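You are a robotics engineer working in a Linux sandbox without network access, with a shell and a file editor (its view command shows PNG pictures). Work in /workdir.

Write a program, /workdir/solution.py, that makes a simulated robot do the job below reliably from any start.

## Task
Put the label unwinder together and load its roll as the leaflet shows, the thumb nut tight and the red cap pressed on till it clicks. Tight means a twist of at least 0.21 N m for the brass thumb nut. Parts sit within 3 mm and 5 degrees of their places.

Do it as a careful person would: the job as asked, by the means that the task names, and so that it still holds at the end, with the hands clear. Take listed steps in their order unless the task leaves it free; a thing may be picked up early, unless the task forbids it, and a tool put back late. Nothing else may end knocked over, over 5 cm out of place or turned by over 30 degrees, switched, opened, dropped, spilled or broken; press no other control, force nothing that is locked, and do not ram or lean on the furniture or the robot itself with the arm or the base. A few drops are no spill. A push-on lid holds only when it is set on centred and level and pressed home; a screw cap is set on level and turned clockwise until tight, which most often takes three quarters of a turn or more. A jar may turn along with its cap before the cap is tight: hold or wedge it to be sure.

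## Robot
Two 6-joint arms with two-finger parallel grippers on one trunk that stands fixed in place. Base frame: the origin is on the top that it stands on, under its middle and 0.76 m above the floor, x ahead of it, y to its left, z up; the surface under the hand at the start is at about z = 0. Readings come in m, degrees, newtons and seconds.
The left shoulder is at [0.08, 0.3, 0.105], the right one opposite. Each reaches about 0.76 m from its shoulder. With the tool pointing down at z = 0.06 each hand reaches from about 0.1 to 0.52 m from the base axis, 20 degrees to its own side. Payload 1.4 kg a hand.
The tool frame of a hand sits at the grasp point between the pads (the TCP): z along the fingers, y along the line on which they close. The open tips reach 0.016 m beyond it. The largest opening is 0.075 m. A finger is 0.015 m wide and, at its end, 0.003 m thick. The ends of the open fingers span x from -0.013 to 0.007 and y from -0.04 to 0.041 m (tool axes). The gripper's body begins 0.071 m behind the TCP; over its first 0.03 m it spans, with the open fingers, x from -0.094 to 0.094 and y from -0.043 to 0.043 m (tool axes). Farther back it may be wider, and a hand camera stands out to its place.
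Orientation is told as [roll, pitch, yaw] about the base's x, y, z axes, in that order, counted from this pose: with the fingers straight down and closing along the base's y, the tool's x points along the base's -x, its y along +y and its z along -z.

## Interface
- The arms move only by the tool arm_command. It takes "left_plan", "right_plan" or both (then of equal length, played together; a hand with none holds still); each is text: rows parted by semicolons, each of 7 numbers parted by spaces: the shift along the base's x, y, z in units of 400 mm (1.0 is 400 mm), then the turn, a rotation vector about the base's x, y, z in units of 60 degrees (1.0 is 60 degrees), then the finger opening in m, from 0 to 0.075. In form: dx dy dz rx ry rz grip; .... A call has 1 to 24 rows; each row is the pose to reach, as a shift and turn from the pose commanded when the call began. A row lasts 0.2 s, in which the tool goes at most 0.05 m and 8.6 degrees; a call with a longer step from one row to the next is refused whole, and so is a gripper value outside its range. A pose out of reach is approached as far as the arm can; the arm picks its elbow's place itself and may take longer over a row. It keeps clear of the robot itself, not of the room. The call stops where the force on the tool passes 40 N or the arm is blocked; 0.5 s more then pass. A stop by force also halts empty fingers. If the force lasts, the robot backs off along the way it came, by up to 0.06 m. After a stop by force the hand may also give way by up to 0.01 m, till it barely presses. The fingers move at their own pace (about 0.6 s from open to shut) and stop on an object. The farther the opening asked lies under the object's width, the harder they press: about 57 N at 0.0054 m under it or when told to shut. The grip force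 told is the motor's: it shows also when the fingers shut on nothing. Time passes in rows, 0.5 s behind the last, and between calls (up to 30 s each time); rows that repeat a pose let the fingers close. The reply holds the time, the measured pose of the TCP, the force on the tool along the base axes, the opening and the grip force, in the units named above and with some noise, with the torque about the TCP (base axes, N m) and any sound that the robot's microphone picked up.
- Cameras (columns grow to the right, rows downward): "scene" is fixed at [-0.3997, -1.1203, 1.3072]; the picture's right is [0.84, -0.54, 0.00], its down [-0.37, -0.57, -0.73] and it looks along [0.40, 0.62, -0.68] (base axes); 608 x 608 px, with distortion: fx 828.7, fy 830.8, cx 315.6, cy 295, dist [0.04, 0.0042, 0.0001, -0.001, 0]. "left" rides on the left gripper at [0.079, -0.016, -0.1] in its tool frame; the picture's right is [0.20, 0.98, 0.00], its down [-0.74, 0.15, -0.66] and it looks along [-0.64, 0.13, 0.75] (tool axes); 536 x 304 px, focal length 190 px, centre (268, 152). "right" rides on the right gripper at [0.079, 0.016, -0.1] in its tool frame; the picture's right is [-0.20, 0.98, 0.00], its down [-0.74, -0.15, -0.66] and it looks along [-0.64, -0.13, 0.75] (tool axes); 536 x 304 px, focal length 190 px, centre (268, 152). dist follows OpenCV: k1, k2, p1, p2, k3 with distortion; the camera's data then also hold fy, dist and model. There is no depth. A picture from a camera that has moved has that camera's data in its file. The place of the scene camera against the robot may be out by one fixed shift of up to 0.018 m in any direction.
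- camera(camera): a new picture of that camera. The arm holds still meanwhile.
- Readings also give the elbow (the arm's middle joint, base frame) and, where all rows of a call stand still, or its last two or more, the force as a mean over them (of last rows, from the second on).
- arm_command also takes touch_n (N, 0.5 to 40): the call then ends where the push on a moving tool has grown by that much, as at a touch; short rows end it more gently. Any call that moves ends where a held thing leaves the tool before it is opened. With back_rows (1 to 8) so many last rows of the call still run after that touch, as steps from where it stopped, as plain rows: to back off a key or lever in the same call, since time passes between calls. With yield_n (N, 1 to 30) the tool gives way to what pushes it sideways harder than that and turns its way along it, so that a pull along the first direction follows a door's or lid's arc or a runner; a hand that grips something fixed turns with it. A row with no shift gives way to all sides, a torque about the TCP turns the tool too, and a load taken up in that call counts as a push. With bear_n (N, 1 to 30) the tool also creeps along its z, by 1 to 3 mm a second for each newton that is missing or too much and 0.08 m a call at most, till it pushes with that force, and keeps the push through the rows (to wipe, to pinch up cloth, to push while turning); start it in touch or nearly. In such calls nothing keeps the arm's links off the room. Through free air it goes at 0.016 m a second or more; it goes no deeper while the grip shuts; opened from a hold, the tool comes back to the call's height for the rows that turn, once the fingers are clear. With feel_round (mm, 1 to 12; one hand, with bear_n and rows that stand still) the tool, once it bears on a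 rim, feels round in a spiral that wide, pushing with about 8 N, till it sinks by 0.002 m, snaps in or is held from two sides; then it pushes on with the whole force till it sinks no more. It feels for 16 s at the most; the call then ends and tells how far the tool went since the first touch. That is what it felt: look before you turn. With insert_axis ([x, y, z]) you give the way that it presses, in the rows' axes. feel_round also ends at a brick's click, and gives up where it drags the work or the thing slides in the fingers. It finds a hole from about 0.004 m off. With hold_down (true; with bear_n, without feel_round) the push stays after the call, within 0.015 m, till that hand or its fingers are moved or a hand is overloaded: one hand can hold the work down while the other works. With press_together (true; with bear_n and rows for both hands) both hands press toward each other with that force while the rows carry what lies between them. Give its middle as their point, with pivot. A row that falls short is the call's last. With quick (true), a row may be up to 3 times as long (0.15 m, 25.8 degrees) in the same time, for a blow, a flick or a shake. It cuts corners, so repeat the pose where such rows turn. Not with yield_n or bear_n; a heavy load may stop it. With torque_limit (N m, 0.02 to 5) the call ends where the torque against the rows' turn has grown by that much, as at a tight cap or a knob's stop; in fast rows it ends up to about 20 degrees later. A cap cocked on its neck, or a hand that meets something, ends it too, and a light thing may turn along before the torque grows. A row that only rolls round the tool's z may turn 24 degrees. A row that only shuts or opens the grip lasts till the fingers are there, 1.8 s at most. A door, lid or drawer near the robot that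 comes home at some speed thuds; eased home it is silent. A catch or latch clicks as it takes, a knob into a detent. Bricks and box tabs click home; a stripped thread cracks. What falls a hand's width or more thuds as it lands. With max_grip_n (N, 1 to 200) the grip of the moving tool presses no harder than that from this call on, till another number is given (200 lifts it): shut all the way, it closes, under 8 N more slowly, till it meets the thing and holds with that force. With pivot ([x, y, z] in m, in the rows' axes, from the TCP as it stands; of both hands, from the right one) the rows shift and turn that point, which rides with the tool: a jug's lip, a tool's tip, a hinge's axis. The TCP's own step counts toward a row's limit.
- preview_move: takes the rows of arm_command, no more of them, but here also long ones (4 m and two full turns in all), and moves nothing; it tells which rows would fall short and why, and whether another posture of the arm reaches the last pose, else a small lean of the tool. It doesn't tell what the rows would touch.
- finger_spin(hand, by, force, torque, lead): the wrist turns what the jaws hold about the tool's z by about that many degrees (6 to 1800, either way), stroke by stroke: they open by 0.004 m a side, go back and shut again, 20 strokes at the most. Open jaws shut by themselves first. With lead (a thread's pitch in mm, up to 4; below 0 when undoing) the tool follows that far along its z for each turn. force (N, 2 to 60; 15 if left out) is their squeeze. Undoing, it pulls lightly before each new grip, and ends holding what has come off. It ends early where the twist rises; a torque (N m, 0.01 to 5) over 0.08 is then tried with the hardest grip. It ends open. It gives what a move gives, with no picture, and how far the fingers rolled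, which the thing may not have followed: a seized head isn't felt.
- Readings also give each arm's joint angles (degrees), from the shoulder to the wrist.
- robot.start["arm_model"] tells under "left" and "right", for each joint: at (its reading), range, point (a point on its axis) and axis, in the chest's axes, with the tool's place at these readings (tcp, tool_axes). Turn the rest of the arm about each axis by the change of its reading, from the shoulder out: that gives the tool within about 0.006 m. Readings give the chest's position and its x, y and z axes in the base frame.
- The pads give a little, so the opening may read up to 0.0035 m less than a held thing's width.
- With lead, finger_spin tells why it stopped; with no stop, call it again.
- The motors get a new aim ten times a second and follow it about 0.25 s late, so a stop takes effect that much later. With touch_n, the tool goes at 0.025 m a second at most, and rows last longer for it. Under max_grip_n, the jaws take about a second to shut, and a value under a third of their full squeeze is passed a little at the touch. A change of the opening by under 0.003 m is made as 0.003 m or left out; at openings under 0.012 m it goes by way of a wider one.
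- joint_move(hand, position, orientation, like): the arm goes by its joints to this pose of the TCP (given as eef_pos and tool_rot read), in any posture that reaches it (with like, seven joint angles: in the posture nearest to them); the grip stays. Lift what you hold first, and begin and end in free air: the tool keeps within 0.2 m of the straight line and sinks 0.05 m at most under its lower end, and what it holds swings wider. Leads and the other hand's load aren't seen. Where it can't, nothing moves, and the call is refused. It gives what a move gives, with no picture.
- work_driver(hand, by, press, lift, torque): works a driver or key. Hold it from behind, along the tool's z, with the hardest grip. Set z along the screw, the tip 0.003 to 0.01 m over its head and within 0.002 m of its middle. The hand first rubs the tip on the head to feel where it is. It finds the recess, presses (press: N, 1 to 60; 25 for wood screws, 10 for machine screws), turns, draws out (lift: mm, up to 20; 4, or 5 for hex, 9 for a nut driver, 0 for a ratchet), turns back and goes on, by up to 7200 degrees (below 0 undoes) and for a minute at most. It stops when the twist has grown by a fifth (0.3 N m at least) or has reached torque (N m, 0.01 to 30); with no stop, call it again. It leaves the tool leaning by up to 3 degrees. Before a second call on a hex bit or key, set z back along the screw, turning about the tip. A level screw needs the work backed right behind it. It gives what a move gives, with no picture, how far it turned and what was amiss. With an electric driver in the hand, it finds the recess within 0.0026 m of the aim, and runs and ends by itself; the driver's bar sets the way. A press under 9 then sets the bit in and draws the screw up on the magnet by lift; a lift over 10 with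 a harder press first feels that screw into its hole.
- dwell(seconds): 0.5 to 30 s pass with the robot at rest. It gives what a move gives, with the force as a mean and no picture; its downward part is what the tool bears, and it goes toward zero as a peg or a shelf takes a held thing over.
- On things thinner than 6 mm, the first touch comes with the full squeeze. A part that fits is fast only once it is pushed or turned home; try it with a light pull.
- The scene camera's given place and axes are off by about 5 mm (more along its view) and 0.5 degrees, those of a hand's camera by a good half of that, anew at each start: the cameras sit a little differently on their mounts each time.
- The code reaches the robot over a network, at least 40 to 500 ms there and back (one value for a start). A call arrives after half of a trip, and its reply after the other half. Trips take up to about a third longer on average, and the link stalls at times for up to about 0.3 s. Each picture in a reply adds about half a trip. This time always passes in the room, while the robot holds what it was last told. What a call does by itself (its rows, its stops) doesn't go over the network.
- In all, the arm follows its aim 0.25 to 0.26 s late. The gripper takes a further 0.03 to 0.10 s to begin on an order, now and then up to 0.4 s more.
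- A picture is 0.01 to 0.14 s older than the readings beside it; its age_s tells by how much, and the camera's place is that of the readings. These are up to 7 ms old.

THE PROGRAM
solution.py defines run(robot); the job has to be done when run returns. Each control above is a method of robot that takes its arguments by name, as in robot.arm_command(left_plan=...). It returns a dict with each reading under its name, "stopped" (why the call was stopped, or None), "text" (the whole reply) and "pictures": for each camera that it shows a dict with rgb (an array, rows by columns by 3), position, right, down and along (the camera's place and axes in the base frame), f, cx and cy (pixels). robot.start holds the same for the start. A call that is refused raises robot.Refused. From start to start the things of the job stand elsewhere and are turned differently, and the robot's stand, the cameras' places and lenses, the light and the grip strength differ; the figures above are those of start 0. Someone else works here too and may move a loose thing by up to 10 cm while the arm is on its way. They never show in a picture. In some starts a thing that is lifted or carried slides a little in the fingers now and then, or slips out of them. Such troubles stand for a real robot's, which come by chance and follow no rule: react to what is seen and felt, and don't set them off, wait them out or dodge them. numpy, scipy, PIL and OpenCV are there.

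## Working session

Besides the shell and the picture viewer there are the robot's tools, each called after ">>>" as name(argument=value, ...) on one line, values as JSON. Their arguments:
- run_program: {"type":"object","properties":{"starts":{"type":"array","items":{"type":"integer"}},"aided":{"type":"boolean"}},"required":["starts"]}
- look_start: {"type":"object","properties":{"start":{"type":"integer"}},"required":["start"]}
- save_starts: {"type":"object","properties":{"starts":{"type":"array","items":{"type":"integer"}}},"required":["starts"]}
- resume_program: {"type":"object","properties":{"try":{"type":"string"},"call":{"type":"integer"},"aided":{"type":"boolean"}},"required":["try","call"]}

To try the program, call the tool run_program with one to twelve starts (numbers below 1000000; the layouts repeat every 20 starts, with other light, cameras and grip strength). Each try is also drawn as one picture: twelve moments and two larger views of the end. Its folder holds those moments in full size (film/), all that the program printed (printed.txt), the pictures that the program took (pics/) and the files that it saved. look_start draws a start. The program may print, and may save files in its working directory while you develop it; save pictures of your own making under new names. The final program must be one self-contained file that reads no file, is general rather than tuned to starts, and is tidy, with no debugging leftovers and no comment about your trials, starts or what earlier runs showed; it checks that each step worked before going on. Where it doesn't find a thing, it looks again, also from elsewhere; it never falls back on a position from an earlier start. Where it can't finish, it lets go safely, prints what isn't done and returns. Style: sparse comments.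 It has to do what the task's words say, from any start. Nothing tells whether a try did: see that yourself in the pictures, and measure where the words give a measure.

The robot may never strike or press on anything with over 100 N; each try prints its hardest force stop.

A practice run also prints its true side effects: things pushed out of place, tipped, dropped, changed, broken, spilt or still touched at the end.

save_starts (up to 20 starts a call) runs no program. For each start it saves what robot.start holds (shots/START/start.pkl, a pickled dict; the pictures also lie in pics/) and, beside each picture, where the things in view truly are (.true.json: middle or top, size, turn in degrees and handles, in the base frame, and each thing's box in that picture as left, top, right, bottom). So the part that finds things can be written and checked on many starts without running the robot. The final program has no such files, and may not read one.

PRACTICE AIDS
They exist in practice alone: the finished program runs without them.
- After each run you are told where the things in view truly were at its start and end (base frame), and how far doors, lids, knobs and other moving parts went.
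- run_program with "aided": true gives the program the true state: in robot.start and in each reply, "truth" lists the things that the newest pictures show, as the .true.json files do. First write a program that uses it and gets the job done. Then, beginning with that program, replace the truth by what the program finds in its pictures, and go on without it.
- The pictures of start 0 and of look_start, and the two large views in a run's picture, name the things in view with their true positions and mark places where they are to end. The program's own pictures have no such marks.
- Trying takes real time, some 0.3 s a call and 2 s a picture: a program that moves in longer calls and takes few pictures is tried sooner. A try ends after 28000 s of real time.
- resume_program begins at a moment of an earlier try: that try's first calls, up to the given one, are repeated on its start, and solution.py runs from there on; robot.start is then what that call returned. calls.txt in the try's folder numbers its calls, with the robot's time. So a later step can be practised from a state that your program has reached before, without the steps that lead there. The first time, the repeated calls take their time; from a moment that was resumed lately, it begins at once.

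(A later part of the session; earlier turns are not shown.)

```bash
cd /workdir/dev; cat c_find.py d_hand.py
```

```text
def ground_points(shot, height, step):
    """Where the sight lines of a grid of pixels meet a level plane."""
    camera = shot.camera(shot.hand.errors.belief.mean)
    columns, rows = np.meshgrid(np.arange(2, shot.rgb.shape[1] - 2, step), np.arange(2, shot.BODY_ROW, step))
    rays = np.c_[(np.c_[columns.ravel(), rows.ravel()] - shot.centre) / shot.focal, np.ones(columns.size)]
    rays = rays @ camera[:3, :3].T
    rays = rays[unit(rays)[:, 2] < -0.3]
    return camera[:3, 3] + rays * (height - camera[2, 3]) / rays[:, 2:]


def spun(points, angles):
    """The points turned about z by each of the angles."""
    cos, sin = np.cos(angles)[:, None], np.sin(angles)[:, None]
    x, y, z = points.T
    return np.stack([cos * x - sin * y, sin * x + cos * y, z + 0 * cos], axis=-1).astype(np.float32)


def peaks(scores, places, apart, count):
    chosen, scores = [], scores.copy()
    while len(chosen) < count and len(scores) and scores.max() > 0:
        chosen.append(scores.argmax())
        scores[np.linalg.norm(places - places[chosen[-1]], axis=1) < apart] = 0
    return chosen


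def open_view(shot):
    """A picture that is 1 where the room shows and 0 on the hand."""
    rows, columns = np.mgrid[0:shot.rgb.shape[0]:2, 0:shot.rgb.shape[1]:2] + 1.0
    rays = np.c_[(np.c_[columns.ravel(), rows.ravel()] - shot.centre) / shot.focal, np.ones(rows.size)]
    clear = shot.clear(rays * 0.3, shot.hand.errors.belief.mean).reshape(rows.shape)
    return cv2.resize(clear.astype(np.float32), shot.rgb.shape[1::-1], interpolation=cv2.INTER_NEAREST)


def plate_candidates(shot, count=4):
    """Poses at which a bright rectangle of the plate's size stands out from the top."""
    to_camera = inverse(shot.camera(shot.hand.errors.belief.mean)).astype(np.float32)
    grey, view = cv2.GaussianBlur(np.log(shot.rgb.mean(axis=2) + 10), (0, 0), 1.5), open_view(shot)
    places = ground_points(shot, PLATE_TOP, 5)
    places = places[np.linalg.norm(places - inverse(to_camera)[:3, 3], axis=1) < 0.6].astype(np.float32)
    rim = np.array([[x, y, 0] for x in np.linspace(-0.8, 0.8, 6) for y in (-1, 1)]
                   + [[x, y, 0] for x in (-1, 1) for y in np.linspace(-0.7, 0.7, 4)]) * np.r_[PLATE_HALF, 0]
    outward = np.where(np.abs(rim) >= np.r_[PLATE_HALF, 1] - 1e-6, np.sign(rim), 0) * 9 * MM
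    yaws, scores = np.arange(0, 180, 6) * DEG, []
    for inner, outer in zip(spun(rim - outward, yaws), spun(rim + outward, yaws)):
        inner, outer = (shot.pixels(apply(to_camera, places[:, None] + ring)) for ring in (inner, outer))
        seen = shot.sample(inner, view) * shot.sample(outer, view)
        step = np.clip((shot.sample(inner, grey) - shot.sample(outer, grey)) / 0.6, -1, 1)
        scores.append((np.where(seen > 0.5, step - 0.3, 0)).mean(axis=1))
    scores = np.array(scores)
    return [frame(places[i] * [1, 1, 0], rot(UP * yaws[scores[:, i].argmax()]))
            for i in peaks(scores.max(axis=0), places, 0.04, count)]


def edge_tensor(shot):
    """Per pixel, how clearly an edge runs there, as the cosine and sine of twice its normal's angle."""
    smooth = cv2.GaussianBlur(np.log(shot.rgb + 25), (0, 0), 0.9)
    across, down = (cv2.Sobel(smooth, cv2.CV_32F, *order) / 8 for order in ((1, 0), (0, 1)))
    xx, yy, xy = (cv2.GaussianBlur(term.mean(axis=2), (0, 0), 0.6)
                  for term in (across * across, down * down, across * down))
    return np.dstack([xx - yy, 2 * xy]) / (xx + yy + 0.025 ** 2)[..., None]


def face_ring(part, steepness):
    """Points on the face that shows from this steeply along the axis, or else half way along the part."""
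    inner = part.sections[1, 0] if len(part.sections) > 1 else part.bore * 1.15
    height = np.interp(steepness, [-0.35, 0.35], part.sections[0, 1:])
    return np.array([(part.radius + inner) / 2 * heading(angle) + height * UP for angle in np.arange(8) * np.pi / 4])


def template(part, eye):
    """Forty points on the edges that show from the eye, and as many a little further along these edges."""
    points, tangents = part.outline(eye).arrays()[:2]
    seen = ~np.any([behind_cylinder(points, eye, axis, radius - 0.3 * MM, low + 0.2 * MM, high - 0.2 * MM)
                    for axis, radius, low, high in part.solids], axis=0)
    chosen = np.flatnonzero(seen)[np.linspace(0, seen.sum() - 1, 40).astype(int)]
    return points[chosen], (points + tangents * MM)[chosen]


def part_scores(shot, part, spots, attitudes):
    """How well the part's outline and colour show at each spot, for each attitude as seen from along x."""
    def project(batch, offsets):
        facing = np.arctan2(eye[1] - batch[:, 1], eye[0] - batch[:, 0])
        return shot.pixels(apply(to_camera, batch[:, None] + spun(offsets, facing)))

    def rate(batch, pose):
        local_eye = apply(inverse(pose), [np.median(level_gap(batch, eye)), 0, eye[2] - batch[0, 2]])
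        steepness = 0.0 if part.reversible and pose[2, 2] < 0.7 else unit(local_eye)[2]
        score, ring = np.zeros(len(batch)), project(batch, apply(pose, face_ring(part, steepness)))
        shows = shot.sample(ring, view) > 0.5
        colour = (shot.sample(ring) * shows[..., None]).sum(axis=1) / np.maximum(shows.sum(axis=1), 1)[:, None]
        likely = part.looks_right(colour, bleached=True) & (shows.sum(axis=1) >= 4)
        if not likely.any():
            return score
        batch, colour = batch[likely], colour[likely]
        pixels, ahead = (project(batch, apply(pose, points)) for points in template(part, local_eye))
        u, v = np.moveaxis(unit(ahead - pixels), -1, 0)
        edges = shot.sample(pixels, tensor)
        match = (edges[..., 0] * (v * v - u * u) - edges[..., 1] * 2 * u * v) * shot.sample(pixels, view)
        score[likely] = match.mean(axis=1) * np.where(part.looks_right(colour), 1, 0.85)
        if abs(steepness) > 0.35:
            middle = shot.sample(project(batch, apply(pose, [part.height * (steepness > 0) * UP])))[:, 0]
            darkness = np.clip(2 * (1 - (middle.mean(axis=1) + 5) / (colour.mean(axis=1) + 5)), 0, 1)
            score[likely] *= 1 - 0.4 * (darkness if part.blind and steepness > 0 else 1 - darkness)
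        return score

    camera = shot.camera(shot.hand.errors.belief.mean)
    to_camera, eye = inverse(camera).astype(np.float32), camera[:3, 3]
    view, tensor = open_view(shot) * shot.of_interest, edge_tensor(shot)
    batches = np.array_split(spots.astype(np.float32), len(spots) // 8000 + 1)
    return np.array([np.concatenate([rate(batch, part.resting(np.zeros(3), axes)) for batch in batches])
                     for axes in attitudes])


def facing(shot, spot):
    eye = shot.camera(shot.hand.errors.belief.mean)[:3, 3]
    return rot(UP * np.arctan2(*(eye - spot)[1::-1]))


def part_candidates(shot, part, spots, attitudes, count=3):
    """The poses at which the part shows best, each with a score."""
    if len(spots):
        scores = part_scores(shot, part, spots, attitudes)
        for i in peaks(scores.max(axis=0), spots, part.radius, count):
            yield scores[:, i].max(), part.resting(spots[i], facing(shot, spots[i]) @ attitudes[scores[:, i].argmax()])


def best_poses(shots, part, spot, attitudes):
    """For each attitude, the pose near the spot at which the part shows best in all pictures, with its score."""
    grid = np.moveaxis(np.mgrid[-7:8, -7:8, -6:7], 0, -1) * MM + spot
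    spots, total = grid.reshape(-1, 3), 0.0
    for shot in shots:
        scores = part_scores(shot, part, spots, facing(shot, spot).T @ attitudes).reshape(-1, *grid.shape[:3])
        total = total + (scores + maximum_filter(scores, (1, 3, 3, 3))).reshape(len(attitudes), -1) / 2 / len(shots)
    return [(scores.max(), part.resting(spots[scores.argmax()], axes)) for scores, axes in zip(total, attitudes)]


def posts_show(shot, pose):
    """How clearly the spindle and the post's foot stand out from a plate at this pose."""
    x = shot.hand.errors.belief.mean
    view, total = inverse(shot.camera(x)) @ pose, 0.0
    for axis, radius, heights in [(SPINDLE[:2], 4 * MM, (0.02, 0.05)), (POST[:2], 8 * MM, (0.016, 0.024))]:
        side = unit(np.cross(inverse(view)[:3, 3] - np.r_[axis, 0], UP)) * (radius + 4 * MM)
        points = apply(view, [[np.r_[axis, z] + k * side for k in (-1, 0, 1)] for z in np.linspace(*heights, 6)])
        grey = np.log(shot.sample(shot.pixels(points)).mean(axis=2) + 10)
        seen = shot.clear(points.reshape(-1, 3), x).reshape(-1, 3).all(axis=1)
        total += np.mean(np.clip(np.abs(grey[:, ::2] - grey[:, 1:2]).min(axis=1), 0, 0.3) * seen)
    return total


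def busyness(shot, spots, radius):
    """How many edges show on the top round each of the spots; 1 where it cannot be seen."""
    disc = np.array([[x, y, 0] for x in np.linspace(-1, 1, 31) for y in np.linspace(-1, 1, 31) if np.hypot(x, y) <= 1])
    pixels = shot.pixels(apply(inverse(shot.camera(shot.hand.errors.belief.mean)), spots[:, None] + disc * radius))
    edges = np.linalg.norm(shot.sample(pixels, edge_tensor(shot)), axis=-1) > 0.6
    shows = shot.sample(pixels, open_view(shot)) > 0.5
    return np.where(shows.mean(axis=1) > 0.6, (edges & shows).sum(axis=1) / (shows.sum(axis=1) + 1), 1.0)


def changes(shot, earlier, part):
    """A picture that is 1 at the part's first place and where an earlier shot from the same pose looks different."""
    x, top = shot.hand.errors.belief.mean, ground_points(shot, 0.01, 40)
    warp = cv2.findHomography(*(each.pixels(apply(inverse(each.camera(x)), top)) for each in (earlier, shot)))[0]
    aligned = cv2.warpPerspective(earlier.rgb, warp, shot.rgb.shape[1::-1], borderMode=cv2.BORDER_REPLICATE)
    now, *befores = (cv2.GaussianBlur(np.log(rgb + 25), (0, 0), 0.9) for rgb in (shot.rgb, aligned, earlier.rgb))
    now -= np.median(now - befores[0], axis=(0, 1))
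    excess = np.min([np.maximum(now - cv2.dilate(before, None), cv2.erode(before, None) - now).max(axis=2)
                     for before in befores], axis=0)
    mask, home = (excess > 0.1).astype(np.float32), apply(inverse(shot.camera(x)), part.home + part.centre)
    if home[2] > 0.05:
        radius = shot.focal * np.hypot(part.radius, part.height / 2) / home[2]
        cv2.circle(mask, shot.pixels(home).astype(int).tolist(), int(radius), 1, cv2.FILLED)
    return cv2.dilate(mask, cv2.getStructuringElement(cv2.MORPH_ELLIPSE, (11, 11)))


def between(start, end, share):
    turn = rotvec(end[:3, :3] @ start[:3, :3].T)
    return frame(start[:3, 3] + share * (end[:3, 3] - start[:3, 3]), rot(share * turn) @ start[:3, :3])


def gap(start, end):
    """The distance and the angle between two poses."""
    return np.linalg.norm(end[:3, 3] - start[:3, 3]), np.linalg.norm(rotvec(end[:3, :3] @ start[:3, :3].T))


def level_gap(first, second):
    return np.linalg.norm((first - second)[..., :2], axis=-1)


def raised(pose, height):
    return frame(UP * height) @ pose


def above(pose, rise):
    """The pose on the way up from a tool pose; a steep lean is eased as it goes."""
    lean = np.arctan2(-pose[2, 0], -pose[2, 2])
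    eased = (np.clip(lean, 0, 25 * DEG) - lean) * np.interp(rise, [0.025, 0.12], [0, 1])
    return raised(pose, rise) @ frame(axes=rot([0, -eased, 0]))


def leeway(pose):
    """How high above the pose the hand is free to turn and travel."""
    return 0.06 if gap(above(pose, 0.12), pose)[1] < 6 * DEG else 0.12


class Hand:
    """One arm. Poses given to it are true poses; it works out the readings that go with them."""

    OPEN = 0.075
    HEIGHT = 0.15

    def __init__(self, robot, belief, side):
        self.robot, self.belief, self.side = robot, belief, side
        self.chain, self.errors = Chain(robot.start, side), ArmErrors(belief, side)
        self.grip, self.held, self.sounds, self.album = self.OPEN, None, "", []
        self.rest = self.polar_pose(0.18, -50 * DEG if side == "right" else 0.0, 0.175, 9 * DEG)
        self.note(robot.start)

    def reading(self, name):
        return np.array(self.reply[f"{self.side}_{name}"], float)

    def note(self, reply):
        """Takes in a reply. Returns why the call was stopped, or None."""
        self.reply = reply
        self.angles, self.opening = self.reading("joint angles")[JOINTS] * DEG, float(self.reading("opening"))
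        axes = Rotation.from_euler("xyz", self.reading("tool_rot"), degrees=True).as_matrix() @ tool_axes(0)
        self.posture = Posture(self.chain, self.angles, frame(self.reading("eef_pos"), axes))
        self.errors.moved_to(self.angles)
        self.sounds += f" {reply.get('heard') or ''}"
        if self.held and self.opening < self.held.width - 6 * MM:
            part, self.held = self.held, None
            part.lose(part.position())
            raise Setback(f"the {part.name} slipped out of the fingers")
        return reply.get("stopped")

    def shoot(self):
        shot = Shot(self.robot.camera(camera=self.side)["pictures"][self.side], self)
        self.posture = shot.posture
        return shot

    def pose(self, x=None):
        return self.errors.tool(self.posture, self.belief.mean if x is None else x)

    def reading_for(self, goal):
        read = goal @ inverse(self.pose()) @ self.posture.read
        distance, angle = gap(self.posture.read, read)
        if distance > 0.01 or angle > 2 * DEG:
            for _ in range(2):
                posture = Posture(self.chain, self.chain.solve(read, 0.0)[0], read)
                read = goal @ inverse(self.errors.tool(posture, self.belief.mean)) @ read
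        return read

    def reaches(self, goal):
        """Whether the joints allow the pose, with the gripper and its camera clear of the shoulder."""
        read = self.reading_for(goal)
        camera = (read @ self.errors.nominal_mount)[:3, 3] - self.chain.root
        radius, bearing = self.chain.polar(read[:3, 3])
        sideways, nearest = abs(read[:3, 1] @ heading(bearing)), np.interp(read[2, 3], [0.05, 0.14], [0.134, 0.105])
        return (np.hypot(np.hypot(*camera[:2]), max(camera[2] - 0.105, 0)) > 0.096
                and radius > np.interp(sideways, [0.68, 0.87], [0.1, nearest])
                and self.chain.solve(read, 4 * DEG)[1])

    def lean(self):
        """The lean at which the held part is upright."""
        upright = self.held.local(self.belief.mean)[:3, 2]
        return np.arctan2(-upright[0], -upright[2])

    def height(self):
        """The height at which the hand and what it holds pass over spindle and post."""
        if not self.held:
            return self.HEIGHT
        ends = apply(self.held.local(self.belief.mean), [0 * UP, self.held.height * UP])
        return max(self.HEIGHT, 0.128 + ends[:, 2].max())

    def carrying_lean(self):
        return self.lean() if 0 < self.lean() < 36 * DEG else 0.0

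    def command(self, reads, **options):
        now = self.posture.read
        rows = [np.r_[(read[:3, 3] - now[:3, 3]) / 0.4, rotvec(read[:3, :3] @ now[:3, :3].T) / (60 * DEG), self.grip]
                for read in reads]
        plan = "; ".join(" ".join(f"{value:.5f}" for value in row) for row in rows)
        return self.note(self.robot.arm_command(**{f"{self.side}_plan": plan}, **options))

    def follow(self, goals, step=0.035, **options):
        """Goes through the poses in straight lines. Returns why it was stopped, or None."""
        corners, stopped = [self.reading_for(goal) for goal in goals], None
        while corners and not stopped:
            rows, last = [], self.posture.read
            while corners and len(rows) < 24:
                distance, angle = gap(last, corners[0])
                count = max(1, int(np.ceil(max(distance / step, angle / (8 * DEG)))))
                new = [between(last, corners[0], (i + 1) / count) for i in range(count)]
                if len(rows) + count <= 24:
                    last = corners.pop(0)
                rows = (rows + new)[:24]
            stopped = self.command(rows, **options)
        return stopped

    def go(self, goal, tolerance=2 * MM, **options):
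        for _ in range(3):
            if self.follow([goal], **options):
                raise Setback(f"the {self.side} arm was stopped")
            distance, angle = gap(self.pose(), goal)
            if distance < tolerance and angle < 0.7 * DEG:
                break

    def rise(self, height, step=0.02):
        return self.follow([raised(self.pose(), height)], step)

    def sink(self, depth):
        """Goes straight down. The soft arm falls behind where it meets something; then it returns False."""
        start, asked = self.pose()[2, 3], 0.0
        while start - self.pose()[2, 3] < depth - 0.7 * MM:
            sunk = start - self.pose()[2, 3]
            step = np.clip(depth - sunk, 1.5 * MM, 7.5 * MM)
            if asked - sunk > 6 * MM or self.rise(-step, 4 * MM):
                return False
            asked += step
        return True

    def press(self, force, rows, **options):
        down = (self.posture.read @ inverse(self.pose()))[:3, :3] @ -UP
        self.command([self.posture.read] * rows, bear_n=force, insert_axis=[float(v) for v in down], **options)

    def set_grip(self, opening, **options):
        self.grip = float(np.clip(opening, 0, self.OPEN))
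        self.command([self.posture.read] * 4, **options)

    def twist(self):
        """The mean torque against a clockwise turn of the tool."""
        self.note(self.robot.dwell(seconds=1.0))
        return -self.reading("wrist_torque") @ self.posture.read[:3, 2]

    def polar_pose(self, radius, bearing, height, lean, swivel=0.0):
        return frame(self.chain.root + radius * heading(bearing) + height * UP, tool_axes(bearing + swivel, lean))

    def aloft(self, radius, bearing):
        radius = np.clip(radius, 0.17, 0.46)
        if not self.held:
            return self.polar_pose(radius, bearing, 0.175, np.interp(radius, [0.2, 0.46], [9, 26]) * DEG)
        lean = max(self.carrying_lean(), np.interp(radius, [0.27, 0.46], [2, 22]) * DEG)
        return self.polar_pose(radius, bearing, self.height(), lean)

    def vantage(self, radius, bearing, least_lean=0.0, swivel=0.0):
        """A pose to look down from, clear of all that stands on the top."""
        radius, least_lean = np.clip(radius, 0.12, 0.36), self.carrying_lean() if self.held else least_lean
        poses = (self.polar_pose(radius, bearing, self.height(), least_lean + more * DEG, swivel)
                 for more in range(0, 30, 4))
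        return next(filter(self.reaches, poses), self.aloft(radius, bearing))

    def route(self, goal):
        """Up, in towards the shoulder, round and out again."""
        start, high = self.pose(), self.height() - (0.008 if self.held else 0.015)
        (radius, bearing), (end_radius, end_bearing) = (self.chain.polar(pose[:3, 3]) for pose in (start, goal))
        if min(start[2, 3], goal[2, 3]) > high and gap(start, goal)[0] < 0.12:
            return [goal]
        path = [self.aloft(radius, bearing)] if start[2, 3] < (high if self.held else 0.16) else []
        turn = end_bearing - bearing
        if abs(turn) > 20 * DEG:
            inner = min(max(radius, end_radius), 0.27)
            path += [self.aloft(inner, b) for b in np.linspace(bearing, end_bearing, int(abs(turn) / 0.4) + 2)]
        if goal[2, 3] < high:
            path.append(self.aloft(end_radius, end_bearing))
        return path + [goal]

    def travel(self, goal):
        stopped = self.follow(self.route(goal), 0.025 if self.held else 0.035)
        if stopped:
            raise Setback(f"the {self.side} arm was stopped on its way: {stopped}")
        distance, angle = gap(self.pose(), goal)
        if distance > 5 * MM or angle > 1.5 * DEG:
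            self.follow([goal])
```

```bash
cd /workdir/dev; cat e_job.py; cat z_dev.py x0.py x12.py x13.py
```

```text
GREY = [(-0.3, 0.3), (-0.35, 0.4)]
BLUE = [(-1.5, -0.05), (0.25, 1.5)]
ORANGE = [(0.25, 1.5), (-2, -0.15)]
BRASS = [(0, 0.55), (-2, -0.25)]
RED = [(0.45, 3), (-0.4, 0.4)]

# Heights of a part's underside: at the rim it has to get over, where it is let go, and where it belongs.
Seat = namedtuple("Seat", "peg rim release rest")


class Scene:
    """What is known about the things, kept up to date from the hand cameras."""

    def __init__(self, belief):
        self.belief = belief
        self.base, self.landmark = Base(belief, "base"), None
        self.collar = Part(belief, "brake collar", [(16.7, 0, 12)], 4.1, GREY,
                           Seat(SPINDLE, 0.107, 0.029, PLATE_TOP), tilts=[90])
        self.blue = Part(belief, "blue hub flange", [(48.4, 0, 3), (12.2, 3, 24), (10.1, 24, 26)], 4.1, BLUE,
                         Seat(SPINDLE, 0.107, 0.028, 0.026), gripped=1)
        self.roll = Part(belief, "label roll", [(29.1, 0, 42)], 12.6, GREY,
                         Seat(SPINDLE, 0.052, 0.031, 0.029), tilts=[90])
        self.orange = Part(belief, "orange top flange", [(48.4, 0, 3), (15.9, 3, 16.8)], 4.1, ORANGE,
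                           Seat(SPINDLE, 0.107, 0.073, 0.071), gripped=1)
        self.nut = Part(belief, "thumb nut", [(14.1, 4.3, 16), (8, 0, 4.3)], 4.1, BRASS,
                        Seat(SPINDLE, 0.107, 0.097, 0.088), tilts=[180, 90])
        self.roller = Part(belief, "guide roller", [(10.9, 0, 50)], 3, GREY,
                           Seat(POST, 0.087, 0.028, FOOT_TOP), tilts=[90, 72])
        self.cap = Part(belief, "red cap", [(8.9, 0, 13), (6.1, 15.5, 16)], 3.8, RED,
                        Seat(POST, 0.087, 0.082, 0.078), tilts=[180, 90, 135], blind=True)
        self.parts = [self.collar, self.blue, self.roll, self.orange, self.nut, self.roller, self.cap]
        self.flanges = [self.blue, self.orange]
        self.small_parts = [self.roll, self.roller, self.collar, self.nut, self.cap]

    def known(self):
        return [thing for thing in [self.base] + self.parts
                if not thing.lost and not (thing.parent is self.base and self.base.lost)]

    def missing_beside(self, thing):
        """The lost parts that are kept in one tray with the thing."""
        return [part for tray in (self.flanges, self.small_parts) if thing in tray for part in tray
                if part.lost or part is thing]

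    def fit(self, shot, thing, reach, guess=None):
        return Fit(self.belief, shot, thing, self.known(), reach, guess)

    def support(self, shot, thing):
        return Trace(shot, thing, self.known(), self.belief.mean, 1.5).support(self.belief.mean)

    def blur(self, shot, thing):
        """How far the thing may lie from where it is expected in the picture, in pixels."""
        x, index = self.belief.mean, np.r_[shot.hand.errors.index, thing.variables()]
        probes = np.vstack([thing.outline(UP).arrays()[0][::15], np.zeros(3)])
        expected = shot.pixels(apply(shot.view(thing, x), probes))
        inside = (np.abs(expected - shot.centre) < shot.centre).all(axis=1)
        values, vectors = np.linalg.eigh(self.belief.cov[np.ix_(index, index)])
        spread = np.zeros(len(probes))
        for value, vector in zip(values, vectors.T):
            nudged = x.copy()
            nudged[index] += vector * np.sqrt(max(value, 0)) / 10
            spread += np.sum((shot.pixels(apply(shot.view(thing, nudged), probes)) - expected) ** 2, axis=1) * 100
        return np.sqrt(np.median(spread[inside])) if inside.any() else 0.0

    def in_view(self, shot, thing, share, distance):
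        x = self.belief.mean
        return (np.linalg.norm(shot.view(thing, x)[:3, 3]) < distance
                and Trace(shot, thing, self.known(), x, 1.5).share > share)

    def coloured_right(self, shot, part, x, bleached):
        view = shot.view(part, x)
        points = apply(view, face_ring(part, unit(inverse(view)[:3, 3])[2]))
        seen = shot.clear(points, x)
        colours = shot.sample(shot.pixels(points[None]))[0, seen]
        return seen.sum() < 2 or part.looks_right(np.median(colours, axis=0), bleached)

    def convincing(self, shot, thing, fit, expected_here):
        if thing is self.base:
            enough = fit.support > 0.7 if expected_here else fit.support > 0.9 and fit.share > 0.55
        elif self.coloured_right(shot, thing, fit.x, bleached=False):
            enough = fit.support > (0.5 if expected_here else 0.68)
        else:
            enough = (fit.support > (0.65 if expected_here else 0.85)
                      and self.coloured_right(shot, thing, fit.x, bleached=True))
        return enough and fit.surprise < 5

    def candidates(self, shot, thing, fallen=False):
        """Poses at which the picture may show the thing."""
        if thing is self.base:
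            return plate_candidates(shot)
        floors = {TRAY_FLOOR} | {top for top, _ in self.ledges(np.zeros((1, 3)), thing)}
        height = min(thing.height, thing.radius) if fallen else thing.height
        spots = np.vstack([ground_points(shot, floor + height, 2 if fallen else 1.5) for floor in floors]) - height * UP
        tops = np.max([np.where(inside, top, TRAY_FLOOR) for top, inside in self.ledges(spots, thing)]
                      + [np.full(len(spots), TRAY_FLOOR)], axis=0)
        eye, poses = shot.camera(self.belief.mean)[:3, 3], []
        spots = spots[(np.abs(spots[:, 2] - tops) < 0.1 * MM)
                      & (np.linalg.norm(spots - eye, axis=1) < (0.4 if fallen else 0.55))]
        attitudes = thing.attitudes(4 * MM) if fallen else [np.eye(3)]
        for score, pose in part_candidates(shot, thing, spots, attitudes, 8 if fallen else 3):
            debug('cand', thing.name, score, pose[:3, 3], pose[:3, 2])
            if score > (0.27 if fallen else 0.42) and not self.hidden(shot, thing.spot(pose) + height * UP, thing):
                poses.append(pose)
        return poses

    def hidden(self, shot, point, part):
        """Whether a point of the part would lie in or behind another thing."""
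        eye = shot.camera(self.belief.mean)[:3, 3]
        return any(behind_cylinder(apply(inverse(other.pose()), [point]), apply(inverse(other.pose()), eye), *solid)[0]
                   for other in self.known() if other is not part and other.parent is not shot.hand
                   for solid in other.solids)

    def ledges(self, places, part):
        """The plate and the flanges on it, each as its height and which of the places lie over it."""
        if not self.base.lost:
            yield PLATE_TOP, self.base.distance(places) == 0
            for flange in self.flanges:
                if flange.parent is self.base and flange is not part:
                    yield flange.seat.rest + 3 * MM, level_gap(places, flange.position()) < flange.radius

    def track(self, shot, thing):
        """Fits a thing where it is expected."""
        reach = np.clip(2.5 * self.blur(shot, thing), 2.5, 14)
        sure, fit = reach < 6, self.fit(shot, thing, reach)
        if fit.surprise > 4 and fit.support > 0.75:
            self.belief.loosen(thing.index[:3], np.array([3, 3, 0 if thing is self.base else 2]) * MM)
            fit = self.fit(shot, thing, reach)
        if not sure and not self.convincing(shot, thing, fit, sure):
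            for pose in self.candidates(shot, thing):
                shift = ((apply(pose, thing.centre) - thing.middle()) * [1, 1, 0]) @ thing.anchor[:3, :3]
                if np.linalg.norm(shift) < 0.07:
                    guess = self.belief.mean.copy()
                    guess[thing.index[:3]] += shift
                    fit = max(fit, self.fit(shot, thing, 12 if thing is self.base else 4, guess),
                              key=lambda option: option.support)
        good = self.convincing(shot, thing, fit, sure)
        debug('track', shot, thing, fit, good, reach)
        if good:
            fit.accept()
            if thing.only_seen_from is None or np.linalg.norm(shot.camera(fit.x)[:3, 3] - thing.only_seen_from) > 0.025:
                thing.only_seen_from = None
                thing.seen_by.add(shot.hand.side)
        elif fit.support < 0.35 and fit.share > 0.6 and sure:
            thing.lost = True
        return good

    def track_landmark(self, shot):
        """Fits the collar or flange on the spindle, which pins the base down where little of its plate shows."""
        part = self.landmark
        if part is None or self.base.lost or not self.in_view(shot, part, 0.12, 0.3):
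            return False
        fit = self.fit(shot, part, np.clip(2.5 * self.blur(shot, part), 2.5, 6))
        good = fit.support > 0.6 and fit.surprise < 4
        debug('track', shot, part, fit, good, 77)
        if good:
            fit.accept()
        return good

    def track_held(self, shot, part):
        """Fits a held part, which may have slid or turned between the pads."""
        best = steady = self.fit(shot, part, max(2.5, 2.5 * self.blur(shot, part)))
        if steady.support < 0.8:
            saved = self.belief.cov.copy()
            self.belief.loosen(part.index, np.array([3 * MM, 0.2 * MM, 4 * MM, 0.3 * DEG, 5 * DEG, 0]))
            for slide, turn in [(slide, turn) for slide in (0, -5 * MM) for turn in (0, 9 * DEG, -9 * DEG)]:
                guess = self.belief.mean.copy()
                guess[part.index] += [-turn * part.height / 2, 0, slide, 0, turn, 0]
                fit = self.fit(shot, part, 5, guess)
                if fit.support > max(best.support, steady.support + 0.1):
                    best = fit
            self.belief.cov = saved
        debug('track', shot, part, best, best.support > 0.5, 0 if best is steady else 99)
        if best.support > 0.5:
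            best.accept()
        return best.support > 0.5

    def height_on_peg(self, shot, part):
        """Fits a part on its peg at whichever height it shows best. Returns that height, or None."""
        def fit_at(height):
            self.mount(part, height)
            return self.fit(shot, part, 2)

        def support_at(height):
            self.mount(part, height)
            return self.support(shot, part)

        heights = np.arange(part.seat.rest, part.seat.peg[2] + 2 * MM, MM)
        likely = peaks(np.array([support_at(height) for height in heights]), heights[:, None], 1.5 * MM, 3)
        fit = fit_at(heights[max([0] + likely, key=lambda i: fit_at(heights[i]).support + 0.08 * (i == 0))])
        good = fit.support > 0.55 and self.coloured_right(shot, part, fit.x, bleached=True)
        debug('peg', shot, part, fit, good, 2)
        return part.local(fit.x)[2, 3] if good else None

    def mount(self, part, height, play=(0.5, 0.5, 0.8)):
        part.put(frame(np.r_[part.seat.peg[:2], height]), np.array(play) * MM, parent=self.base)

    def settle(self, part):
        self.mount(part, part.seat.rest, (0.25, 0.25, 0.25))
        if part is self.collar or part in self.flanges:
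            self.landmark = part

    def adopt(self, shot, thing, poses, reach):
        """Takes the first of the poses for a lost thing that the picture bears out."""
        saved = self.belief.mean.copy(), self.belief.cov.copy(), dict(vars(thing))
        for pose in poses:
            if thing is self.base:
                thing.put(pose, [0.04, 0.04, 0], spin=10 * DEG)
            else:
                thing.put(pose, [0.04, 0.04, 2.5 * MM])
            fit = self.fit(shot, thing, reach)
            good = self.convincing(shot, thing, fit, False)
            debug('adopt', shot, thing, fit, good, reach)
            if good:
                fit.accept()
                thing.only_seen_from = shot.camera(fit.x)[:3, 3]
                return True
        self.belief.mean, self.belief.cov = saved[:2]
        vars(thing).update(saved[2])
        return False

    def examine(self, shots, part, guesses):
        """Takes for a fallen part what the pictures bear out best among guessed spots, each with its attitudes."""
        belief = self.belief
        prior = belief.mean, belief.cov
        outcomes, part.lost = [(0.0, part.anchor, *prior)], True
        for spot, attitudes in guesses:
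            top = spot + min(part.height, part.radius) * UP
            showing = [shot for shot in shots if shot.covers(top, prior[0]) and not self.hidden(shot, top, part)][-4:]
            for score, pose in best_poses(showing, part, spot, attitudes) if len(showing) > 1 else ():
                belief.mean, belief.cov = (array.copy() for array in prior)
                part.put(pose, 3 * MM, 4 * DEG, 8 * DEG * (abs(pose[2, 2]) < 0.7))
                for shot in showing:
                    self.fit(shot, part, 2.3).accept()
                score += np.mean([self.support(shot, part) for shot in showing])
                debug('way', score, part.pose())
                # On its side or upside down, more of a part's edges are faint.
                score += 0 if part.upright() else 0.2
                if score > 1.1:
                    outcomes.append((score, pose, belief.mean, belief.cov))
                belief.mean, belief.cov = prior
        rating, part.anchor, belief.mean, belief.cov = max(outcomes, key=lambda outcome: outcome[0])
        part.lost = not rating
        debug('examine', part.name, rating, part.middle(), part.pose()[:3, 2])
        return not part.lost

    def detect(self, shot, thing):
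        base = self.base
        if thing is not base:
            return self.adopt(shot, thing, self.candidates(shot, thing), 3)
        ways = [frame(axes=rot(UP * turn)) for turn in (0, np.pi)]
        options = [pose @ way for pose in self.candidates(shot, base) for way in ways[:2 if self.landmark else 1]]
        if not self.adopt(shot, base, options, 12):
            return False
        poses, scores = [base.pose() @ way for way in ways], []
        for pose in poses:
            base.put(pose, 0.0)
            mounted = [part for part in self.parts if part.parent is base]
            scores.append(posts_show(shot, pose) + sum(self.support(shot, part) for part in mounted))
        debug('posts', scores)
        base.lost = True
        return abs(scores[1] - scores[0]) > 0.12 and self.adopt(shot, base, [poses[np.argmax(scores)]], 2)

    def update(self, shot, wanted=()):
        """Tracks all that the picture shows and searches it for the wanted things. Returns those seen."""
        base = self.base
        seen = [thing for thing in self.known() if thing.parent is None
                and self.in_view(shot, thing, *((0.2, 0.42) if thing is base else (0.4, 0.38)))
                and self.track(shot, thing)]
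        if self.track_landmark(shot) and base not in seen:
            seen.append(base)
        return seen + [thing for thing in wanted if thing not in seen and self.detect(shot, thing)]


import pickle, time
np.set_printoptions(suppress=True, linewidth=200)
TRUE = {'base': 'unwinder base', 'label roll': 'blank label roll', 'thumb nut': 'brass thumb nut', 'red cap': 'red post cap'}
DEV = {'T': {}, 'n': 0, 'draw': True, 'log': [], 'k': 0}


import builtins
def print(*a):
    with open('debug.txt', 'a') as f: builtins.print(*a, file=f)
    if str(a[0]).startswith(('Not done', 'The unwinder')): builtins.print(*a)


class Logged:
    def __init__(s, robot):
        s.r = robot; s.start = robot.start; s.Refused = robot.Refused; DEV['log'].append(('start', {}, robot.start)); s.note(robot.start)
    def note(s, o):
        for t in o.get('truth') or []: DEV['T'][t['name']] = t
    def __getattr__(s, name):
        if name.startswith('__') or name == 'r': raise AttributeError(name)
        def call(**k):
            o = getattr(s.r, name)(**k); DEV['n'] += 1; s.note(o)
            DEV['log'].append((name, k, o if name != 'camera' else {**o, 'pictures': {c: {a: b for a, b in p.items() if a != 'rgb'} for c, p in o['pictures'].items()}}))
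            opts = {a: (np.round(b, 3).tolist() if not isinstance(b, (str, bool)) else b) for a, b in k.items() if not a.endswith('_plan')}
            if name != 'camera' and (o['stopped'] or opts or o.get('heard')):
                h = k.get('hand') or ('left' if 'left_plan' in k else 'right')
                extra = [l for l in o['text'].split('\n') if l.strip() and not l.startswith(('left_', 'right_', 't:', 'chest', 'left joints', 'right joints', 'stopped in'))]
                print('#%d' % DEV['n'], name, opts, 't', o['t'], 'F', o[h + '_ft_force'], 'M', o[h + '_wrist_torque'], 'op', o[h + '_opening'], o[h + '_finger_force'], 'STOP', o['stopped'], extra)
            return o
        return call
    def __getstate__(s): return {}


def mm(v): return (np.asarray(v) * 1e3).round(1)


def debug(kind, *a):
    n = '#%d' % DEV['n']
    if kind in ('track', 'adopt', 'peg'):
        shot, thing, fit, good, reach = a; P = thing.pose(fit.x); t = DEV['T'].get(TRUE.get(thing.name, thing.name))
        print(n, kind, thing.name, 'OK' if good else 'FAIL', 'sup %.2f sh %.2f su %.1f re %.1f' % (fit.support, fit.share, fit.surprise, reach), mm(P[:3, 3]), 'true', t and t['centre'], t and t.get('tilt', ''), *(['inhand', mm(thing.local(fit.x)[:3, 3]), (fit.x[thing.index[3:5]] / DEG).round(1)] if isinstance(thing.parent, Hand) else []))
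        if DEV['draw'] and (not good or thing.parent is not None):
            k = 3; im = cv2.resize((255 * (shot.rgb[:, :, ::-1] / 255) ** .7).astype(np.uint8), None, fx=k, fy=k, interpolation=cv2.INTER_CUBIC)
            for th, tr in [(thing, fit.trace)]:
                for p, e, st in zip(shot.pixels(apply(shot.view(th, fit.x), tr.points)), tr.misses(fit.x), tr.strength):
                    cv2.circle(im, tuple(int(v) for v in np.round((p * k - .5) * 16)), 12, (0, 255, 0) if abs(e) < .9 and st > 2 else (0, 0, 255), -1, cv2.LINE_AA, 4)
            cv2.imwrite('fit_%03d_%s.jpg' % (DEV['n'], thing.name.split()[-1]), im)
    elif kind == 'way':
        if a[0] > .8: print(n, 'way %.2f' % a[0], mm(a[1][:3, 3]), a[1][:3, 2].round(2))
    elif kind == 'examine':
        t = DEV['T'].get(TRUE.get(a[0], a[0])); print(n, kind, a[0], '%.2f' % a[1], mm(a[2]), a[3].round(2), 'true', t and (t['centre'], t['tilt']))
    elif kind == 'grasp':
        hand, part, goal = a; print(n, 'grasp miss (tool)', mm((inverse(goal) @ hand.pose())[:3, 3]), (rotvec((inverse(goal) @ hand.pose())[:3, :3]) / DEG).round(1), 'F', hand.reading('ft_force'))
    elif kind == 'held':
        hand, part = a; x = hand.belief.mean; print(n, 'held', part.name, mm(part.local(x)[:3, 3]), 'dx', mm(x[part.index[:3]]), (x[part.index[3:]] / DEG).round(1), 'op', hand.opening, hand.reading('finger_force'), 'F', hand.reading('ft_force'))
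    elif kind in ('aim', 'low'):
        hand, part, top = a; P = part.pose(); print(n, kind, part.name, mm(P[:3, 3] - top), 'tilt', (P[:2, 2] / DEG).round(1), 'F', hand.reading('ft_force'), 'op', hand.opening)
    else:
        print(n, kind, *[v.round(3) if isinstance(v, np.ndarray) else round(v, 2) if isinstance(v, float) else v for v in a])


def flatten(o, memo=None):
    memo = {} if memo is None else memo
    if isinstance(o, Logged): return ('@robot',)
    if type(o).__name__ in OWN:
        if id(o) in memo: return ('@ref', id(o))
        memo[id(o)] = 1
        return ('@obj', id(o), type(o).__name__, {k: flatten(v, memo) for k, v in o.__dict__.items()})
    if type(o) in (list, set, tuple): return ('@seq', type(o).__name__, [flatten(v, memo) for v in o])
    if isinstance(o, dict): return ('@dict', [(flatten(k, memo), flatten(v, memo)) for k, v in o.items()])
    return ('@val', tuple(o) if isinstance(o, Seat) else o)


def unflatten(f, robot, memo):
    if f[0] == '@robot': return robot
    if f[0] == '@ref': return memo[f[1]]
    if f[0] == '@obj':
        o = memo[f[1]] = object.__new__(globals()[f[2]])
        for k, v in f[3].items(): o.__dict__[k] = unflatten(v, robot, memo)
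        return o
    if f[0] == '@seq': return {'list': list, 'set': set, 'tuple': tuple}[f[1]](unflatten(v, robot, memo) for v in f[2])
    if f[0] == '@dict': return {unflatten(k, robot, memo): unflatten(v, robot, memo) for k, v in f[1]}
    return f[1]


OWN = {'Job', 'Hand', 'Scene', 'Belief', 'Chain', 'ArmErrors', 'Posture', 'Part', 'Base', 'Thing', 'Shot'}


def checkpoint(job, name):
    if name not in ('hub', 'thumb'): return print('CHECKPOINT', name, DEV['n'])
    print('CHECKPOINT', name, DEV['n']); pickle.dump((DEV['n'], flatten(job)), open('state_%s.pkl' % name, 'wb'))


def restore(robot, path):
    DEV['n'], f = pickle.load(open(path, 'rb')); job = unflatten(f, robot, {})
    for old, new in zip(job.scene.parts, Scene(Belief()).parts):
        old.__dict__.update({k: v for k, v in new.__dict__.items() if k not in ('belief', 'index', 'parent', 'anchor', 'lost', 'only_seen_from', 'home', 'seen_by', 'taken_from', 'may_have_fallen')})
    for hand in (job.right, job.left): hand.__dict__.setdefault('album', [])
    return job


def run(robot):
    try: experiment(Logged(robot))
    finally: pickle.dump(DEV['log'], open('log.pkl', 'wb')); print('cpu', time.process_time())


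def experiment(robot):
    Job(robot).run()


def release_on_way(job, R, rng):
    sc = job.scene; part = R.held
    radius, bearing = R.chain.polar(sc.base.at(part.seat.peg, 0))
    r0, b0 = R.chain.polar(part.position())
    b = b0 + rng.uniform(.1, .9) * (bearing - b0); r = rng.uniform(.22, .3); d = .3 * np.sign(bearing - b0)
    if rng.random() < .2: now = end = R.posture.read; place = part.position()
    else:
        job.travel(R, R.aloft(r, b - d)); now = R.posture.read; end = R.reading_for(R.aloft(r, b + d)); place = R.aloft(r, b)[:3, 3]
    rows = []
    for i in range(7):
        q = between(now, end, (i + 1) / 7)
        rows.append(np.r_[(q[:3, 3] - now[:3, 3]) / 0.4, rotvec(q[:3, :3] @ now[:3, :3].T) / (60 * DEG), 0 if i < 3 else .075])
    R.held = None; R.grip = .075; part.lose(place)
    R.note(job.robot.arm_command(**{R.side + '_plan': "; ".join(" ".join(f"{v:.5f}" for v in row) for row in rows)}))


def experiment(robot):
    job = Job(robot); done = set(); aim = Job.aim
    rng = np.random.default_rng(int(abs(robot.start['right_eef_pos'][2]) * 1e5))
    def dropping(job, hand):
        if hand.held.name not in done:
            done.add(hand.held.name); name = hand.held.name; release_on_way(job, hand, rng); raise Setback('TEST DROP ' + name)
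        aim(job, hand)
    Job.aim = dropping
    job.run()


def release_on_way(job, R, rng, lean):
    sc = job.scene; part = R.held
    radius, bearing = R.chain.polar(sc.base.at(part.seat.peg, 0))
    r0, b0 = R.chain.polar(part.home)
    b = b0 + rng.uniform(0, .9) * (bearing - b0); r = rng.uniform(.22, .3); d = .3 * np.sign(bearing - b0)
    if rng.random() < .4:
        goal = frame(part.home + .1 * UP, tool_axes(b0, 0) @ rot([rng.choice([-1, 1]) * .5, .3, 0])); job.travel(R, raised(goal, .05)); R.follow([goal])
        now = end = R.posture.read; place = part.position()
    else:
        P = lambda b: R.polar_pose(r, b, R.height(), lean * DEG, sw); sw = rng.uniform(-.8, .8)
        job.travel(R, P(b - d)); now = R.posture.read; end = R.reading_for(P(b + d)); place = P(b)[:3, 3]
    rows = []
    for i in range(7):
        q = between(now, end, (i + 1) / 7)
        rows.append(np.r_[(q[:3, 3] - now[:3, 3]) / 0.4, rotvec(q[:3, :3] @ now[:3, :3].T) / (60 * DEG), 0 if i < 3 else .075])
    R.held = None; R.grip = .075; part.lose(place)
    R.note(job.robot.arm_command(**{R.side + '_plan': "; ".join(" ".join(f"{v:.5f}" for v in row) for row in rows)}))


class Skip(Exception): pass


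def experiment(robot):
    job = Job(robot); sc = job.scene; turned, drops = set(), {}; aim, turn_over = Job.aim, Job.turn_over
    rng = np.random.default_rng(int(abs(robot.start['right_eef_pos'][2]) * 1e5))
    def turning(job, part, turns):
        turned.add(part.name); turn_over(job, part, turns)
    def dropping(job, hand):
        name = hand.held.name
        if name not in turned and drops.get(name, 0) < 3:
            drops[name] = drops.get(name, 0) + 1; release_on_way(job, hand, rng, 10 if 'roller' in name else 35); raise Setback('TEST DROP ' + name)
        if name == 'thumb nut':
            hand.held.taken_from = hand.held.home; job.put_aside(hand); raise Skip
        aim(job, hand)
    Job.aim, Job.turn_over = dropping, turning
    for hand in (job.right, job.left): job.park(hand)
    for part in (sc.roller, sc.cap):
        job.attempt = 0
        try:
            n0 = DEV['n']
            while job.attempt < 6 and not job.attempt_to(job.install, part): job.attempt = 6 if DEV['n'] - n0 > 220 else job.attempt + 1
        except Skip: pass
        builtins.print(part.name, 'attempts', job.attempt, 'calls', DEV['n'])
        if job.attempt == 6 and part is sc.roller: break
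```

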